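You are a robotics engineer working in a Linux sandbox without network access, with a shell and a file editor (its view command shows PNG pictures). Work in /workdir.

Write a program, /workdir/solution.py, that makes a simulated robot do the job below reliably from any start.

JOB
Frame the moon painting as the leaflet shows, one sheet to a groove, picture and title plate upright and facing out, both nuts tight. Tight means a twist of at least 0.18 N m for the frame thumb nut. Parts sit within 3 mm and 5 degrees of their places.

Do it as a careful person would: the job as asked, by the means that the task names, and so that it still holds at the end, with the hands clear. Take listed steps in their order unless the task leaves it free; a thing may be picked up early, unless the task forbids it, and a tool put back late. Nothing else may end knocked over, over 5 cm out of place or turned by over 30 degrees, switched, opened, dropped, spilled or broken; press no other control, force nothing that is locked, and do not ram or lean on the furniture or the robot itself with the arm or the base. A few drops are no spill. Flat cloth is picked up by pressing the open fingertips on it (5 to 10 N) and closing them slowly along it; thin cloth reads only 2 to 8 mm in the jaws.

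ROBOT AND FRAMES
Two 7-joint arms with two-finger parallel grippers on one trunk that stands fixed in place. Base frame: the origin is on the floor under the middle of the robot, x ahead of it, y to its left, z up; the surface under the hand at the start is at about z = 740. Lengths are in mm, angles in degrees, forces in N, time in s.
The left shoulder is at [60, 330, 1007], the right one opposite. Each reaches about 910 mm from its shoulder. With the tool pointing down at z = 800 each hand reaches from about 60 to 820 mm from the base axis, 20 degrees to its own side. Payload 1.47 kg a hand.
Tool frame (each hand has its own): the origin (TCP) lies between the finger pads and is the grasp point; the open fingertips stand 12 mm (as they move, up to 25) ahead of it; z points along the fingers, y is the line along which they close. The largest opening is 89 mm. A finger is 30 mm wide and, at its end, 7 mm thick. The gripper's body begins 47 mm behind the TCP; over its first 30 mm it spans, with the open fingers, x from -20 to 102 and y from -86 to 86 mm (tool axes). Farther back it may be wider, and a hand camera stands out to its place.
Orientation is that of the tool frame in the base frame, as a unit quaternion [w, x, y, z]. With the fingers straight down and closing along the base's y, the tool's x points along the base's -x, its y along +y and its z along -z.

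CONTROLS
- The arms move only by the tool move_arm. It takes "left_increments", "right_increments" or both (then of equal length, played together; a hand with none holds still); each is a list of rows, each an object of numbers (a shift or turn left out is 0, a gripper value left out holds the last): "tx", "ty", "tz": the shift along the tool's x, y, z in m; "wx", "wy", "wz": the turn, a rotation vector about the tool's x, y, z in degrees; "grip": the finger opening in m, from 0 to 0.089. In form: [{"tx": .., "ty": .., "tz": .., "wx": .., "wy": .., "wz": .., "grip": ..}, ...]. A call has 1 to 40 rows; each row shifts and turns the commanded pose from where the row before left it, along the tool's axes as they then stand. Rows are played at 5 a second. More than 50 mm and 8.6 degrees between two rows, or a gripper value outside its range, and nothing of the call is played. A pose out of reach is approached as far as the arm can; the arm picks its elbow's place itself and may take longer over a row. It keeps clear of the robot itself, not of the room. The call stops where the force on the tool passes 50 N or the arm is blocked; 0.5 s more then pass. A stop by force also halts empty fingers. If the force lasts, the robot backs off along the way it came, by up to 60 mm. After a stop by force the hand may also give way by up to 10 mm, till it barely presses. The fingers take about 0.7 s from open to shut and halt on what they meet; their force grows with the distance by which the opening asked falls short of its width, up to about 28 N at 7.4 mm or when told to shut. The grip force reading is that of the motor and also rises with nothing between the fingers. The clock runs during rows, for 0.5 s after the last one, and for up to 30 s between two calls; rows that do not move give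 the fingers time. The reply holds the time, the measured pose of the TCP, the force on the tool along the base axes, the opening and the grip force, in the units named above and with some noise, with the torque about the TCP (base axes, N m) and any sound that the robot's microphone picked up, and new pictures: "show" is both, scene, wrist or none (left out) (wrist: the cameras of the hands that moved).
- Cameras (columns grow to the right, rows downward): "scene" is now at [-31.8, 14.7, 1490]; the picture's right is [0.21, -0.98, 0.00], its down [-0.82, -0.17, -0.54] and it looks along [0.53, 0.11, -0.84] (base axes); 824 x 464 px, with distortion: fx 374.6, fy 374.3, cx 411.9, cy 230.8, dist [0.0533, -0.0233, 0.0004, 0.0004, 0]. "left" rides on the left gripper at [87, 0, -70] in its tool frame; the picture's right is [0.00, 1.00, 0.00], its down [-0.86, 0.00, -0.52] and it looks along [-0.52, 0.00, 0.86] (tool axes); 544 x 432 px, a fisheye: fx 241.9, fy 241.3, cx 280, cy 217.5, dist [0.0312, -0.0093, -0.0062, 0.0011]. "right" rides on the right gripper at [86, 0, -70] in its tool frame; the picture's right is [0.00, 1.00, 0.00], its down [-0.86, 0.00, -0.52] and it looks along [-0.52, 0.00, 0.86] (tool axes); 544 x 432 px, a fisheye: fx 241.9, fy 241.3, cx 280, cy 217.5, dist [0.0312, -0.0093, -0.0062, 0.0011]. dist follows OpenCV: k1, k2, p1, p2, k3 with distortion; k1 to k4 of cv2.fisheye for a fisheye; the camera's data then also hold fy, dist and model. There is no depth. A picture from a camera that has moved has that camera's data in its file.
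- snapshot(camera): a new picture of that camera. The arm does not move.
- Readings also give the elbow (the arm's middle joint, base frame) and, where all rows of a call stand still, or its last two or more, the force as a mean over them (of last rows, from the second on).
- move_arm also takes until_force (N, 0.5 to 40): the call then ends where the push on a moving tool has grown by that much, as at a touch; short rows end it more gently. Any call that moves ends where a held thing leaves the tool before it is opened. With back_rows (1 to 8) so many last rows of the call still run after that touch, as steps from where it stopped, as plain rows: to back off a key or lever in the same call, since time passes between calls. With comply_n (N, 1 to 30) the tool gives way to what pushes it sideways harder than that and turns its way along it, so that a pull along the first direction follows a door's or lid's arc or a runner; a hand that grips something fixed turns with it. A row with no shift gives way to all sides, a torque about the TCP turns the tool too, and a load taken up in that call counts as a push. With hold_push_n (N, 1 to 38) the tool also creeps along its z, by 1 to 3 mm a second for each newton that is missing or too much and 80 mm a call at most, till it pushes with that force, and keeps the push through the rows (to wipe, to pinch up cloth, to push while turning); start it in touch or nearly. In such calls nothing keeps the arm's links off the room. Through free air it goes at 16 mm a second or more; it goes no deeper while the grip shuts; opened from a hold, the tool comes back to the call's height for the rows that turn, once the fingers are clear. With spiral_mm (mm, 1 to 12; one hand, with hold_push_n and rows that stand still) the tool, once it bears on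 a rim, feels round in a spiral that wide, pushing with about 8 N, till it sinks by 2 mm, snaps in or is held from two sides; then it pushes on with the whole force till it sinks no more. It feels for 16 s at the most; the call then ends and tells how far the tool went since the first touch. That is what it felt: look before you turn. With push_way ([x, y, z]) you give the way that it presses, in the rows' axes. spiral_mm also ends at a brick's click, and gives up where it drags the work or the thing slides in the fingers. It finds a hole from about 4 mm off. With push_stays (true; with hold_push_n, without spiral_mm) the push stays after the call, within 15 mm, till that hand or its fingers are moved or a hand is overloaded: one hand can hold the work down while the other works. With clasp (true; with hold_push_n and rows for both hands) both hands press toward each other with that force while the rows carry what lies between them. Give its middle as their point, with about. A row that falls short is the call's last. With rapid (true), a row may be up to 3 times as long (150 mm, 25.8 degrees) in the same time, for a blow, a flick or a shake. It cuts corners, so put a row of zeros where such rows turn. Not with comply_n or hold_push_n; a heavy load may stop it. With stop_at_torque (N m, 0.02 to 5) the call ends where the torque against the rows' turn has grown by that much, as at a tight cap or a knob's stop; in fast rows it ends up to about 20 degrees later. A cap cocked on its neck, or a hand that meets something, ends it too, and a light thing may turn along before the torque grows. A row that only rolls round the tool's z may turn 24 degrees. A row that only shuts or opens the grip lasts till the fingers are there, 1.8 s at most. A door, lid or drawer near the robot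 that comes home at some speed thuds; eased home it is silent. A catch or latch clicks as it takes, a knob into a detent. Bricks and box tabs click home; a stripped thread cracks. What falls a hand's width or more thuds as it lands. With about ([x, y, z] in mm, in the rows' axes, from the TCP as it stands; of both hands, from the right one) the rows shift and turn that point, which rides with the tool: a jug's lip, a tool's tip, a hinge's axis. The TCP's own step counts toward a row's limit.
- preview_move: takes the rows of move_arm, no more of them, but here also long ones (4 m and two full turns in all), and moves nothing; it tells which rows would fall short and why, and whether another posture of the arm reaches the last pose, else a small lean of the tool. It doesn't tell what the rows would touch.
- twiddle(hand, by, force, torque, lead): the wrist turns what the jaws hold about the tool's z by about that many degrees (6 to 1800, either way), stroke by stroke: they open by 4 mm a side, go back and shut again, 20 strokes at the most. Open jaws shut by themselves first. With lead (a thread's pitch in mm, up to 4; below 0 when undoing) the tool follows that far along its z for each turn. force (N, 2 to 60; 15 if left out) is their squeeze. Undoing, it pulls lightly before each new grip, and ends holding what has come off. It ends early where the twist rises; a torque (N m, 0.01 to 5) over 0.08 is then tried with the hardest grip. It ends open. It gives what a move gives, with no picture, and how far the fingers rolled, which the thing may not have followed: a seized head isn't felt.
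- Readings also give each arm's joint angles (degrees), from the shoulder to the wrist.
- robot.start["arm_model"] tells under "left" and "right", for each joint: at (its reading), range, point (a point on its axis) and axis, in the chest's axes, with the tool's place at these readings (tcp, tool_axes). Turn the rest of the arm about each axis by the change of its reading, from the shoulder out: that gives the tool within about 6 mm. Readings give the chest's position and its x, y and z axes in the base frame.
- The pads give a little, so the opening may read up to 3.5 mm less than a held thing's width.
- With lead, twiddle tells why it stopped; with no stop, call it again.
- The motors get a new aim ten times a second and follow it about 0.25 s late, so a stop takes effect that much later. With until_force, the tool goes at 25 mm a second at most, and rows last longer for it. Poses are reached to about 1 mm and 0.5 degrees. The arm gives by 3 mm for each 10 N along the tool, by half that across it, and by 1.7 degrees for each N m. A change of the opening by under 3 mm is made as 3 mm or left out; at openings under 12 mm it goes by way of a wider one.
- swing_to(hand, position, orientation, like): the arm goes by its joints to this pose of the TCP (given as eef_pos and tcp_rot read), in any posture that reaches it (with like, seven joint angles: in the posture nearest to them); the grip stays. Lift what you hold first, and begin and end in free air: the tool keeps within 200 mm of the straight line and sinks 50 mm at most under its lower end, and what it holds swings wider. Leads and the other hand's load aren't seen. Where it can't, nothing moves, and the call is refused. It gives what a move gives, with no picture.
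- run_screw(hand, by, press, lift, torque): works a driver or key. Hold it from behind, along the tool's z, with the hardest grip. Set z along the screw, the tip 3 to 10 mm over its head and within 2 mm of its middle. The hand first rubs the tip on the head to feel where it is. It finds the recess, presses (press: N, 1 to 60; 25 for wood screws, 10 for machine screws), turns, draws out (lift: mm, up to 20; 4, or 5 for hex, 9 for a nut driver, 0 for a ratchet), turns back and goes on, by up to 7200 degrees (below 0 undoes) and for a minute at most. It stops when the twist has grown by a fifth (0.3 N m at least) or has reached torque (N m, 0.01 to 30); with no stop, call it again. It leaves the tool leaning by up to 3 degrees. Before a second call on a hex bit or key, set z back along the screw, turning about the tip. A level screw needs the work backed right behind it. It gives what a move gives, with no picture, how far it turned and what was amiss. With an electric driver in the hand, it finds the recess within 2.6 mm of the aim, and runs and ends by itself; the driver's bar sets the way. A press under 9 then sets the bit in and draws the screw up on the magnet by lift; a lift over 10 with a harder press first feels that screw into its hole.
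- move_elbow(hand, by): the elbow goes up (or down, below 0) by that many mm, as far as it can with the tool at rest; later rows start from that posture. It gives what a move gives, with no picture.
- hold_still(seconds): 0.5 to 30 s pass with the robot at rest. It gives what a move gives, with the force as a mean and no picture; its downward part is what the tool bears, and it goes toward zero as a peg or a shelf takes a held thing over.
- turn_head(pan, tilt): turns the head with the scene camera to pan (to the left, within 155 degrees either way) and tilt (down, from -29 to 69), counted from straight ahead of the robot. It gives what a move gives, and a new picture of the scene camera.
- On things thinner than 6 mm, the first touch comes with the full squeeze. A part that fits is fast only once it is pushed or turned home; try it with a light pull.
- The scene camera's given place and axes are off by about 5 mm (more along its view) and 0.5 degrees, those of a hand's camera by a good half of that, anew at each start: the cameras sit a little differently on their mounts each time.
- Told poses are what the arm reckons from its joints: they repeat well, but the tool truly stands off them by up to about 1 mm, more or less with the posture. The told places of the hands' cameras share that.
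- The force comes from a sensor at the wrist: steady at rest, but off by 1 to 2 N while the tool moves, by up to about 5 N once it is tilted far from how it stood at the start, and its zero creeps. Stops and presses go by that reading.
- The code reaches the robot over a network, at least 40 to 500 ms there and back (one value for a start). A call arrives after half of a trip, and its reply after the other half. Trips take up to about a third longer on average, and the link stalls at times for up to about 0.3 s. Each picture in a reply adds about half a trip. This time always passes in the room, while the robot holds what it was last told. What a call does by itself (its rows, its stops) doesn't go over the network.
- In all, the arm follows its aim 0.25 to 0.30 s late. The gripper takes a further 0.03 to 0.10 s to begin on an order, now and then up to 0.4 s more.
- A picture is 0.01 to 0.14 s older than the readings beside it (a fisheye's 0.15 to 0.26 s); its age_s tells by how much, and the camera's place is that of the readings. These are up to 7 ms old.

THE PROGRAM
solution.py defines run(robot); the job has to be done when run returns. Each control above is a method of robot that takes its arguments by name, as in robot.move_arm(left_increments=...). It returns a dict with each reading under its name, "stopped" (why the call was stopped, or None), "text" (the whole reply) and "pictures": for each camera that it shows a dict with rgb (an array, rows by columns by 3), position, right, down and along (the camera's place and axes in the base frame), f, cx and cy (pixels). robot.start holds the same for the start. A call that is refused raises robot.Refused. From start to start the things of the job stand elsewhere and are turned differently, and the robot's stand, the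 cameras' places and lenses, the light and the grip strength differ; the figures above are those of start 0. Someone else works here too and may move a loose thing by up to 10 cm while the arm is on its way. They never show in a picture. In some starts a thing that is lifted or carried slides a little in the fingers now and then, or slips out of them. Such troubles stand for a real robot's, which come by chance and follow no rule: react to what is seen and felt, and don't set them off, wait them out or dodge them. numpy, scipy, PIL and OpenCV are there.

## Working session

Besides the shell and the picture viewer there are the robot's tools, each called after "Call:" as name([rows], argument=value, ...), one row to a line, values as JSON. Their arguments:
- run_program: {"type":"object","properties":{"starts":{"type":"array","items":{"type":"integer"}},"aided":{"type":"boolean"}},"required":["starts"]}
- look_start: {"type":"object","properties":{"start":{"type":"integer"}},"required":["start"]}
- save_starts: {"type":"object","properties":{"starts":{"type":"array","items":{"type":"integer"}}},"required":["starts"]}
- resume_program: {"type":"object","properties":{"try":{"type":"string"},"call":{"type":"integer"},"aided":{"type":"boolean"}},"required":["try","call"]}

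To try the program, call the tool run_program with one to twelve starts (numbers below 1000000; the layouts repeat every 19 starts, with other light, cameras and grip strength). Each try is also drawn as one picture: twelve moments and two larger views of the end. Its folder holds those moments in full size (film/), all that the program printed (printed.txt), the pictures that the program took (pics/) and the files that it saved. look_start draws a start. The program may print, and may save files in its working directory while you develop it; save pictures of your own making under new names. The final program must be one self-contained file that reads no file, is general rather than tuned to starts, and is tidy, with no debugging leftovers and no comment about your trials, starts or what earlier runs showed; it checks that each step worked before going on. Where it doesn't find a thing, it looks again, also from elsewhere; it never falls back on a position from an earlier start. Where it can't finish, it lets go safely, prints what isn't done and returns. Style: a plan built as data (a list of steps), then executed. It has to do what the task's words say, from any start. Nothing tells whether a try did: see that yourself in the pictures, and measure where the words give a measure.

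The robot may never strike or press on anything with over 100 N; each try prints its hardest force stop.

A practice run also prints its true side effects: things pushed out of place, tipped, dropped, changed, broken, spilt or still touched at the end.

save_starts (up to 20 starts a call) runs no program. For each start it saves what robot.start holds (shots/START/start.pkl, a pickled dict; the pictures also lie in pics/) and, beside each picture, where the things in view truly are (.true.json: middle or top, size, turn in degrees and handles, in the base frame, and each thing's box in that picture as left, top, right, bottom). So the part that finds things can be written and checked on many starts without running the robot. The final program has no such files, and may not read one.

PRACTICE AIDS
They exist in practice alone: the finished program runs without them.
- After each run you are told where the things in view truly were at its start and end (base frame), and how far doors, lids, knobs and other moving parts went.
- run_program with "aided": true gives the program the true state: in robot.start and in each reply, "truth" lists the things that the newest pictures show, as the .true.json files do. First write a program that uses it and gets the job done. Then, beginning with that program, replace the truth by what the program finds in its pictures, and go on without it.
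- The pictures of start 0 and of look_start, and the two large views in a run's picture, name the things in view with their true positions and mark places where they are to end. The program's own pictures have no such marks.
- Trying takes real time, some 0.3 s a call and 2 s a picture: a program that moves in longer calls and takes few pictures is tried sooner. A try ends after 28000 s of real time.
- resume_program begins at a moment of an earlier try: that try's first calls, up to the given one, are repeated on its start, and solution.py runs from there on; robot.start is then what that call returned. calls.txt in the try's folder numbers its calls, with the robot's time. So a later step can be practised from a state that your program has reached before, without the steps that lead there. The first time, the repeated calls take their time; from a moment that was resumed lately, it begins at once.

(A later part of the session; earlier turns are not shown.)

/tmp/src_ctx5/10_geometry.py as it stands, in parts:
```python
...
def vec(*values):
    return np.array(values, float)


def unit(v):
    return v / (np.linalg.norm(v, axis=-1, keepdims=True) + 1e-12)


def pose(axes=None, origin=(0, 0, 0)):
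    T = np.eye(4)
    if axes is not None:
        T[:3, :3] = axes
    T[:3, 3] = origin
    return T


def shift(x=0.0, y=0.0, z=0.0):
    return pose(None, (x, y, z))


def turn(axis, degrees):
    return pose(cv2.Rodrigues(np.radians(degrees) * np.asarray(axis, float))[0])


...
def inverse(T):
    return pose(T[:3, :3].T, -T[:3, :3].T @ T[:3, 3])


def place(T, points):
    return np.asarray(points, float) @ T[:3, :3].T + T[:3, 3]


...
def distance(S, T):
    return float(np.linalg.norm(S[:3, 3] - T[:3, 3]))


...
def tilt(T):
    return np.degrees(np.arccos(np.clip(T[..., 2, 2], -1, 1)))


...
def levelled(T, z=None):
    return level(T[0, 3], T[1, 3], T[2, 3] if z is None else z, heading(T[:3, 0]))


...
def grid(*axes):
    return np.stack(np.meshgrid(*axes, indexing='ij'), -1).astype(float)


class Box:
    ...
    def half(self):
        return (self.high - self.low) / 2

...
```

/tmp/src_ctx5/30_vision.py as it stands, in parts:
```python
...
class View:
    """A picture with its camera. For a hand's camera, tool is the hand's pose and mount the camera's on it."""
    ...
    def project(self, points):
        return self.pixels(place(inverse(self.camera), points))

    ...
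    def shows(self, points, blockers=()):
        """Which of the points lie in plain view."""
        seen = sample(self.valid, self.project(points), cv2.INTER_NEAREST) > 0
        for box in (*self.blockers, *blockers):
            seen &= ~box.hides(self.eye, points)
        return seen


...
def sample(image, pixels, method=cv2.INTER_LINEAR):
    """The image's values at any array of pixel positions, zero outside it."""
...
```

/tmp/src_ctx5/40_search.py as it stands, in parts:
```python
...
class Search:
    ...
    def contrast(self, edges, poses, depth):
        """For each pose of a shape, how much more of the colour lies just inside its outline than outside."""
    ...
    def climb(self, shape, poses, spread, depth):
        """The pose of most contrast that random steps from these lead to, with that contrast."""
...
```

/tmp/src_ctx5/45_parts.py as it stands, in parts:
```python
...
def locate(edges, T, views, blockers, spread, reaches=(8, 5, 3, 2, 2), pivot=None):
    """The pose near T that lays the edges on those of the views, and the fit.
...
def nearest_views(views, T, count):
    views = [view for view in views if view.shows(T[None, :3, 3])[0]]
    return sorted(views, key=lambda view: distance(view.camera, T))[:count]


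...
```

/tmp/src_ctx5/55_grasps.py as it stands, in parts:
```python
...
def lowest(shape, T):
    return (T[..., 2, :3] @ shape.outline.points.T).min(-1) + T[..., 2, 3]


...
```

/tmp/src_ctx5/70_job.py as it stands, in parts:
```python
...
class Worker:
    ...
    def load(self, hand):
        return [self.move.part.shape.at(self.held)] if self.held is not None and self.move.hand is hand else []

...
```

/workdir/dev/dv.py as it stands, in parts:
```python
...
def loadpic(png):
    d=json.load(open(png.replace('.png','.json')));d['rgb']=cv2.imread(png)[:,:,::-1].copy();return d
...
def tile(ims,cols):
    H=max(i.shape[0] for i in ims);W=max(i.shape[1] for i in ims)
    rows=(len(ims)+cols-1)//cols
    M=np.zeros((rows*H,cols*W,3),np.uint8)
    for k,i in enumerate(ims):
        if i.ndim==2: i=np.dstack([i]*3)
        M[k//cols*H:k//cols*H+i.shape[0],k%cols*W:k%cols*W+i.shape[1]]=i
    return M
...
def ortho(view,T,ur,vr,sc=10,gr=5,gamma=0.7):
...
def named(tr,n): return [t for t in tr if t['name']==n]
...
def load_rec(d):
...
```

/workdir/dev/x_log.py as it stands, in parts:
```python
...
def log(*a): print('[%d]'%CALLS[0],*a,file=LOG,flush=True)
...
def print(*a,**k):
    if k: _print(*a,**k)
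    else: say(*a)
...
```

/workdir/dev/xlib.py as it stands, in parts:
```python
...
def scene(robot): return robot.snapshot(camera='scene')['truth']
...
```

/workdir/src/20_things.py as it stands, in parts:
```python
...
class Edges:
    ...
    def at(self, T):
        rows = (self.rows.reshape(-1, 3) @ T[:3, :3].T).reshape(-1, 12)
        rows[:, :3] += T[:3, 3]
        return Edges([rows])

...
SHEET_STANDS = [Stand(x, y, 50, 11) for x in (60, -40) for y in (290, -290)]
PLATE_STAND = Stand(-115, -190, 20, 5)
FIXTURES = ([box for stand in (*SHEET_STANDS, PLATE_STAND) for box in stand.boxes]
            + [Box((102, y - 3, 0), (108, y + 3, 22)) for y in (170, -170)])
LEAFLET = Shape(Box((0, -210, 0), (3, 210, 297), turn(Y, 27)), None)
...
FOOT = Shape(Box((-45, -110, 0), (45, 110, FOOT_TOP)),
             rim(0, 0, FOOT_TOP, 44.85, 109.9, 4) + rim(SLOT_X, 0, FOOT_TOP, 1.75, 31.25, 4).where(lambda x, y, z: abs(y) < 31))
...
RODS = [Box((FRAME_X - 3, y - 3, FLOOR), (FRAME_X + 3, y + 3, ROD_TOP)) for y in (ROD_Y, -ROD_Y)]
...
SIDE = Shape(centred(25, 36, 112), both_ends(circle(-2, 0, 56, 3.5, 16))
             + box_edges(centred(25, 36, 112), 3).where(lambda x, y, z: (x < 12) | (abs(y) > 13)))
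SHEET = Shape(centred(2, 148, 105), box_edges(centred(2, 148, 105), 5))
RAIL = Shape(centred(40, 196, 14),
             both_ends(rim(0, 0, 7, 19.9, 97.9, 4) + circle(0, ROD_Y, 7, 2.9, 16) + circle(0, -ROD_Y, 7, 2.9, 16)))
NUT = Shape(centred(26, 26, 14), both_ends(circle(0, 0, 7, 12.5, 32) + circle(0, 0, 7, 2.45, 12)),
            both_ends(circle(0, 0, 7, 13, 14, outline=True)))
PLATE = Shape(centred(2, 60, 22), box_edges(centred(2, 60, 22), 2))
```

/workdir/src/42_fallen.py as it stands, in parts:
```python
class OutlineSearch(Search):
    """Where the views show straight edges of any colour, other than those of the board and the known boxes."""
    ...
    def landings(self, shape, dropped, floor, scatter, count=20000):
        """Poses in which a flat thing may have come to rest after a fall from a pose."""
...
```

```bash
cd /workdir && cat > /tmp/gt.py <<'E'
exec(open('/workdir/dev/dv.py').read())
import time
np.set_printoptions(precision=1)
TN={'backing board':'backing board','painting':'moon painting','mount':'window mount','pane':'acrylic pane','plate':'title plate'}
SH=dict(side=SIDE,rail=RAIL,nut=NUT,plate=PLATE)
GT={}
for s in map(int,sys.argv[1:]):
    R=load_rec('/workdir/runs/031_start%d'%s);B=R['board'];aft=[r for r in R['rec'] if r['who']=='after'][0];V=R['V'][aft['views'][0]:]
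    known=[b.at(B) for b in FIXTURES]+[b.at(R['foot']) for b in (FOOT,*RODS)]+[SH.get(n,SHEET).at(T) for n,T in aft['parts']]
    for r in R['rec']:
        if r['who']!='drop': continue
        t=[t for v in V for t in named(v.truth,TN[r['name']])][0];shape=SH.get(r['name'],SHEET)
        C=pose(None,t['centre']);views=nearest_views(V,C,6);kn=known[(10 if shape is PLATE else 0):]
        S=OutlineSearch(views,B,kn);n=30000
        P=np.tile(C,(n,1,1));P[:,:3,:3]=Rotation.random(n,1).as_matrix()
        P=P[np.abs(np.minimum(tilt(P),180-tilt(P))-min(t['tilt'],180-t['tilt']))<4]
        P=P[lowest(shape,P)>B[2,3]-14]
        best=None
        for k in range(3):
            rough=S.climb(shape,P[k::3],np.r_[.3,.3,.3,3,4,4],6)[1]
            T,fit=locate(shape.edges,rough,views,known,(1,1,1,4,4,4),(4,3,2,2))
            m=S.contrast(shape.outline,T[None],2.0)[0]
            if best is None or m>best[1]: best=(T,m,fit.support)
        T=best[0];GT[s,r['name']]=T
        print(s,r['name'][:5],'merit %.2f sup %.2f'%best[1:],'err',T[:3,3]-t['centre'],'tilt %.0f/%d'%(tilt(T),t['tilt']),'normal tilt %.0f'%np.degrees(np.arccos(abs(T[2,0]))),'low %.1f'%(lowest(shape,T)-B[2,3]),'at',(inverse(B)@T)[:3,3].round(),'drop',(inverse(B)@r['T'])[:3,3].round(),flush=True)
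pickle.dump(GT,open('/workdir/dev/gt_%s.pkl'%sys.argv[1],'wb'))
E
(python3 /tmp/gt.py 0 3 9 19 > /tmp/a.txt 2>&1 &  python3 /tmp/gt.py 23 25 27 > /tmp/b.txt 2>&1; wait); cat /tmp/a.txt /tmp/b.txt
```

```text
0 backi merit 0.66 sup 0.96 err [0.5 1.4 1.3] tilt 100/100 normal tilt 10 low 1.1 at [108. 268.  12.] drop [ 47. 267. 213.]
0 paint merit 0.55 sup 1.00 err [0.1 1.7 1. ] tilt 90/90 normal tilt 0 low 15.8 at [   6. -290.   17.] drop [ -44. -290.  177.]
0 plate merit 0.65 sup 1.00 err [0.4 0.9 0.6] tilt 89/90 normal tilt 2 low -0.5 at [ -84. -161.    2.] drop [ -98. -164.  164.]
3 backi merit 0.63 sup 0.98 err [ 0.2 -0.8 -0. ] tilt 79/79 normal tilt 14 low 1.2 at [ 11. 211.  23.] drop [ 56. 193. 249.]
3 paint merit 0.43 sup 0.86 err [ 0.7 -0.6  0.7] tilt 6/6 normal tilt 84 low 0.7 at [ -12. -203.   53.] drop [ -25. -225.  249.]
3 plate merit 0.53 sup 1.00 err [ 1.2 -0.9  0.3] tilt 93/90 normal tilt 3 low 8.8 at [-105. -190.   11.] drop [-115. -188.   66.]
9 backi merit 0.46 sup 0.89 err [ 0.  -0.1  0.1] tilt 175/5 normal tilt 85 low 4.0 at [ 56. 291.  56.] drop [ 60. 291. 104.]
9 paint merit 0.59 sup 0.99 err [ 0.2 -1.5  0.7] tilt 98/99 normal tilt 12 low 2.2 at [-103. -273.   22.] drop [ -43. -290.  249.]
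19 backi merit 0.55 sup 0.86 err [ 0.4  0.2 -0.8] tilt 124/56 normal tilt 34 low 0.4 at [ -0. 252.  31.] drop [ 43. 227. 249.]
19 paint merit 0.49 sup 1.00 err [2.  0.7 0.4] tilt 83/97 normal tilt 11 low 2.5 at [-103. -291.   20.] drop [ -45. -289.  213.]
23 backi merit 0.52 sup 0.96 err [0.3 0.3 0.4] tilt 100/79 normal tilt 10 low 15.1 at [ 10. 287.  26.] drop [ 61. 289. 213.]
23 paint merit 0.54 sup 1.00 err [-1.4  0.7  1. ] tilt 97/97 normal tilt 10 low 2.4 at [-106. -289.   20.] drop [ -44. -291.  105.]
25 backi merit 0.60 sup 0.95 err [0.7 0.6 0.4] tilt 100/100 normal tilt 10 low -1.7 at [124. 289.   9.] drop [ 60. 288. 177.]
25 paint merit 0.51 sup 1.00 err [-1.6  3.  -0.6] tilt 83/97 normal tilt 11 low 1.0 at [-104. -290.   19.] drop [ -44. -293.  213.]
27 backi merit 0.61 sup 0.97 err [-0.2  0.9  0.2] tilt 75/105 normal tilt 15 low 0.9 at [129. 154.  18.] drop [ 52. 129. 248.]
27 paint merit 0.61 sup 1.00 err [-0.5  1.2  1.2] tilt 80/79 normal tilt 12 low 8.4 at [ -10. -112.   26.] drop [ 12. -97. 249.]
27 mount merit 0.65 sup 1.00 err [0.1 0.4 1.4] tilt 99/99 normal tilt 9 low 2.3 at [-88. 297.  13.] drop [-44. 289. 176.]
27 pane merit 0.50 sup 0.84 err [-1.5  0.8 -0.4] tilt 100/100 normal tilt 10 low -1.8 at [ 117. -289.   10.] drop [  60. -290.  213.]
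27 plate merit 0.52 sup 1.00 err [-1.4  1.3  0.7] tilt 89/90 normal tilt 2 low 9.8 at [-105. -192.   12.] drop [-115. -190.   85.]
```

```bash
cd /workdir && cat > dev/t_fallen.py <<'E'
exec(open('/workdir/dev/dv.py').read())
import time
np.set_printoptions(precision=1)
SH=dict(side=SIDE,rail=RAIL,nut=NUT,plate=PLATE)
GT={};[GT.update(pickle.load(open(f,'rb'))) for f in glob.glob('/workdir/dev/gt_*.pkl')]
def same(shape,A,B):
    c=lambda T: place(T,grid([0],[-1,1],[-1,1]).reshape(4,3)*shape.half)
    return np.linalg.norm(c(A)[:,None]-c(B),axis=2).min(1).max()
for s in map(int,sys.argv[1:]):
    R=load_rec('/workdir/runs/031_start%d'%s);B=R['board'];aft=[r for r in R['rec'] if r['who']=='after'][0];V=R['V'][aft['views'][0]:]
    for r in R['rec']:
        if r['who']!='drop': continue
        shape=SH.get(r['name'],SHEET);t0=time.time();G=GT[s,r['name']]
        fix=[b.at(B) for b in FIXTURES]
        known=[b.at(R['foot']) for b in (FOOT,*RODS)]+[SH.get(n,SHEET).at(T) for n,T in aft['parts']]+[SH.get(n,SHEET).at(T) for (q,n),T in GT.items() if q==s and n!=r['name']]
        views=nearest_views(V,levelled(r['T'],B[2,3]),6);S=OutlineSearch(views,B,known+fix*(shape is SHEET)+[LEAFLET.at(R['leaflet'])]);out=[]
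        for scatter in (25,25,40,40,60,60,90,90):
            poses=S.landings(shape,r['T'],B[2,3],scatter)
            rough=S.climb(shape,poses,np.r_[5,5,5,vec(3,6,5)*(70/shape.half[1])**0.5],8)[1]
            T,fit=locate(shape.edges,rough,views,known+fix,(3,3,3,4,4,4),(4,3,2,2))
            m=S.contrast(shape.outline,T[None],2.0)[0];e=same(shape,T,G)
            out.append(('*' if e<4 else '')+'%.0f:%.0f/%.0f'%(e,100*m,100*fit.support))
        print(s,r['name'][:5],' '.join(out),'%.0fs'%(time.time()-t0),flush=True)
E
(python3 dev/t_fallen.py 0 3 9 19 > /tmp/a.txt 2>&1 &  python3 dev/t_fallen.py 23 25 27 > /tmp/b.txt 2>&1; wait); cat /tmp/a.txt /tmp/b.txt
```

```text
0 backi *0:67/96 *0:67/96 *0:67/96 *0:67/96 *0:67/96 *0:67/96 *0:67/96 *0:67/96 7s
0 paint 9:63/92 *1:55/100 9:62/92 *1:55/100 *1:55/100 *1:55/100 9:62/92 9:62/92 6s
0 plate *1:62/100 *1:62/100 *2:62/100 *1:63/100 *1:62/100 *1:62/100 *1:62/100 *1:63/100 6s
3 backi *0:62/98 *0:62/98 *0:62/98 *0:62/98 *0:62/98 *0:62/98 *0:62/98 *0:62/98 7s
3 paint 218:24/18 5:43/78 5:43/79 *2:41/85 324:52/28 296:39/24 314:49/42 329:45/30 7s
3 plate *1:52/100 *2:52/100 *1:53/100 *1:52/100 *1:52/100 *1:52/100 309:64/29 164:53/6 6s
9 backi *2:47/93 *2:47/93 *2:47/93 *2:46/92 *2:47/93 147:43/36 153:40/33 198:43/45 6s
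9 paint *1:58/99 *1:59/99 *1:59/99 *1:59/99 215:48/41 *1:59/99 214:52/58 233:57/52 7s
19 backi *0:55/86 *1:55/86 *0:55/85 *0:55/86 *0:55/86 *1:55/86 272:46/21 *1:55/86 7s
19 paint *1:53/100 *0:53/100 *1:53/100 *0:53/100 191:55/39 189:56/40 217:57/40 189:56/41 6s
23 backi *0:49/96 *0:49/96 *0:49/96 *0:49/96 *0:49/96 *0:49/96 206:47/49 190:49/46 7s
23 paint *1:54/99 *1:54/99 *1:53/100 *1:54/99 *1:54/99 *1:53/100 229:50/24 *1:54/99 6s
25 backi *0:60/95 *0:60/95 *0:60/95 *0:60/95 *0:60/95 *0:60/95 *0:60/95 *0:60/95 7s
25 paint *0:54/100 *0:54/100 *0:54/100 *0:54/100 207:42/35 *0:54/100 229:51/36 207:45/37 7s
27 backi *0:59/98 *1:59/98 *1:59/98 *1:59/98 *1:59/98 *1:59/98 *1:59/97 *1:59/98 7s
27 paint *1:62/100 *1:62/100 *1:62/100 *1:62/100 *1:62/100 *1:62/100 *1:61/100 *1:62/100 7s
27 mount *0:65/100 *0:65/100 *0:65/100 *0:65/100 *0:65/100 *0:65/100 *0:65/100 *0:65/100 7s
27 pane *0:49/84 *0:49/84 *0:49/84 *0:49/84 *0:49/84 *0:50/84 263:51/28 247:50/42 6s
27 plate *1:51/100 *1:51/100 *1:51/100 *1:51/99 *1:51/100 111:65/74 295:65/16 118:63/74 6s
```

```bash
cd /workdir && cat > /tmp/faces.py <<'E'
exec(open('/workdir/dev/dv.py').read())
ims=[]
for s in (38,44,53):
    R=load_rec('/workdir/runs/030_start%d'%s);B=R['board'];V=R['V'][:12]
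    for st in SHEET_STANDS+[PLATE_STAND]:
        sh=PLATE if st is PLATE_STAND else SHEET
        T=B@st.T@shift(z=sh.high[2]);vs=[v for v in V if v.shows(T[None,:3,3])[0]]
        vs.sort(key=lambda v:-(-unit(v.eye-T[:3,3])@T[:3,0])/distance(v.camera,T))
        F=T@pose(np.array([-Y,-Z,X]).T,(-1,0,0));k=1.6 if sh is SHEET else 3.9
        ims.append(ortho(vs[0],F,(-sh.high[1]*1.1,sh.high[1]*1.1),(-sh.high[2]*1.1,sh.high[2]*1.1),k,0,1))
cv2.imwrite('/tmp/m.png',tile(ims,5))
E
python3 /tmp/faces.py
```

```text
(no output)
```

View /tmp/m.png

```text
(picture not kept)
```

```bash
cd /workdir && ls runs/030_start38/pics | head -8 && cat > /tmp/faces.py <<'E'
exec(open('/workdir/dev/dv.py').read())
ims=[]
for s in (38,44,53,42):
    R=load_rec('/workdir/runs/030_start%d'%s);B=R['board'];f=sorted(glob.glob('/workdir/runs/030_start%d/pics/*scene.png'%s));v=View(loadpic(f[1] if len(f)>1 and '000_' in f[0] else f[0]))
    for st in SHEET_STANDS:
        sh=SHEET;T=B@st.T@shift(z=sh.high[2])
        F=T@pose(np.array([-Y,-Z,X]).T,(-1,0,0));k=1.2
        ims.append(ortho(v,F,(-sh.high[1]*1.2,sh.high[1]*1.2),(-sh.high[2]*1.2,sh.high[2]*1.2),k,0,1))
cv2.imwrite('/tmp/m.png',tile(ims,4))
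E
python3 /tmp/faces.py
```

```text
000_left.json
000_left.png
000_right.json
000_right.png
000_scene.json
000_scene.png
007_scene.json
007_scene.png
```

View /tmp/m.png

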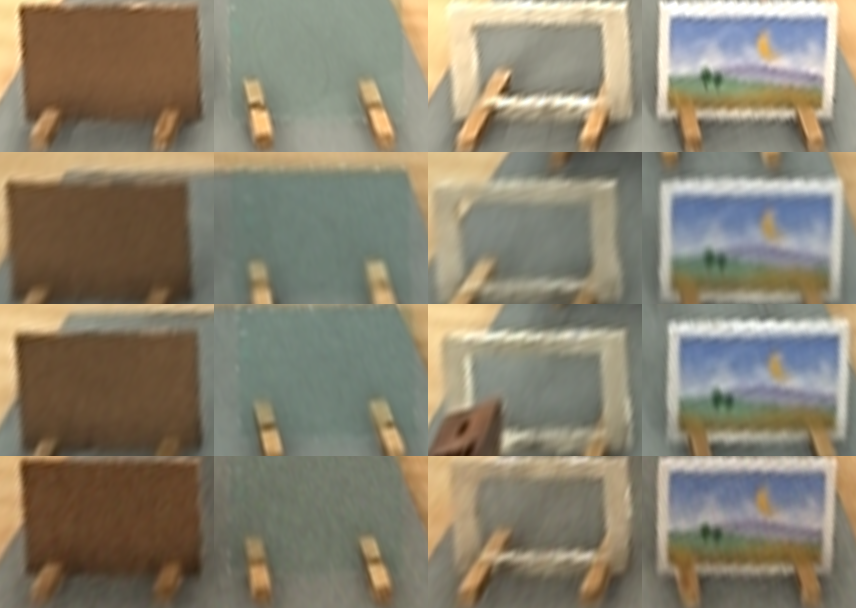

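```bash
cd /workdir && cat > /tmp/pl.py <<'E'
exec(open('/workdir/dev/dv.py').read())
GT={};[GT.update(pickle.load(open(f,'rb'))) for f in glob.glob('/workdir/dev/gt_*.pkl')]
ims=[]
def show(v,T,lab):
    F=T@pose(np.array([-Y,-Z,X]).T,(-1,0,0));ims.append(ortho(v,F,(-33,33),(-14,14),4.5,0,1))
    P=place(T,grid([-1],np.arange(-14,14.1,1),np.arange(-8,8.1,1))[0]);g=np.log(sample(v.rgb.mean(2,dtype=np.float32),v.project(P))+6).mean(0)
    print(lab,'d %.0f'%distance(v.camera,T),'face %.2f'%(-unit(v.eye-T[:3,3])@T[:3,0]),np.round(100*(g-np.median(g))).astype(int))
for s in (38,54,46):
    R=load_rec('/workdir/runs/030_start%d'%s)
    rs=[r for r in R['rec'] if r['name']=='PLATE' and len(r['views'])==1]
    seen=set()
    for r in sorted(rs,key=lambda r:-r['support']):
        if r['views'][0] not in seen and len(seen)<3: seen.add(r['views'][0]);show(R['V'][r['views'][0]],r['R'],'%d v%d'%(s,r['views'][0]))
for s in (0,3,27):
    R=load_rec('/workdir/runs/031_start%d'%s);aft=[r for r in R['rec'] if r['who']=='after'][0];V=R['V'][aft['views'][0]:]
    T=GT[s,'plate'];T=T@turn(Z,180*(T[2,0]>0))
    for v in nearest_views(V,T,3): show(v,T,'%d lying'%s)
cv2.imwrite('/tmp/m.png',tile(ims,3))
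E
python3 /tmp/pl.py
```

```text
38 v80 d 122 face 0.92 [-12  -8  -4  -1   1   2   5   8   1  -2   0  -3  -2   3   3   2   0]
38 v82 d 146 face 0.79 [-20 -23 -17  -8  -5  -3   2   6  -2  -6   0   2   4  20  29  32  33]
38 v81 d 123 face 0.94 [  1   1   1   0   1   1   0   0  -4 -21 -19 -22 -26 -10  -2   0  -2]
54 v84 d 149 face 0.79 [ -6  -5  -3   0   3   6   8   4  -7 -10  -9  -8  -1   9  13  14  14]
54 v87 d 148 face 0.79 [-34 -33 -25 -16 -10  -5   1   5   0  -5  -3   2  14  22  28  30  31]
54 v86 d 126 face 0.94 [  5   5   5   5   8   8   7   6  -5 -15 -14 -17 -14  -6   0   0  -2]
46 v85 d 145 face 0.81 [ -8  -8  -4   0   3   5   6   6  -8 -11 -10 -15 -11   1   8  11  11]
46 v87 d 121 face 0.94 [  8   9   8   7   8   8   6   5  -7 -17 -17 -22 -19  -8  -1   0  -2]
46 v86 d 120 face 0.92 [-13  -9  -3   0   3   5   7  11   0  -1  -6  -8  -6  -1   0   3   1]
0 lying d 320 face 0.94 [ -1   1   4   4   5   6   7   6   1  -6  -8 -10  -7  -3   0   0  -1]
0 lying d 333 face 1.00 [ -5  -2   0   2   3   4   4   4  -1  -7 -10 -11  -7  -2   2   3   2]
0 lying d 358 face 0.92 [-6 -4 -3 -2 -1  0  1  1  1  1  1  1  1  0  0 -1 -2]
3 lying d 321 face 0.95 [  1   0   0   0   0   1   0  -4 -11 -18 -20 -19 -13  -6  -2   0   1]
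3 lying d 331 face 1.00 [  1   0   0   0   0   1   1  -1  -7 -13 -15 -15 -11  -6  -2   0   1]
3 lying d 368 face 0.91 [ 0  0  0  0  0  0  0  0  0  0  0  0  0  0  0  0 -1]
27 lying d 314 face 0.92 [  1   0   0   0   0   1   1  -3 -12 -19 -22 -22 -16  -7  -2   1   2]
27 lying d 325 face 0.99 [  1   0   0   0   1   1   1   0  -6 -13 -14 -15 -12  -6  -2   0   0]
27 lying d 363 face 0.89 [0 0 0 0 0 0 0 0 0 0 0 0 0 0 0 0 0]
```

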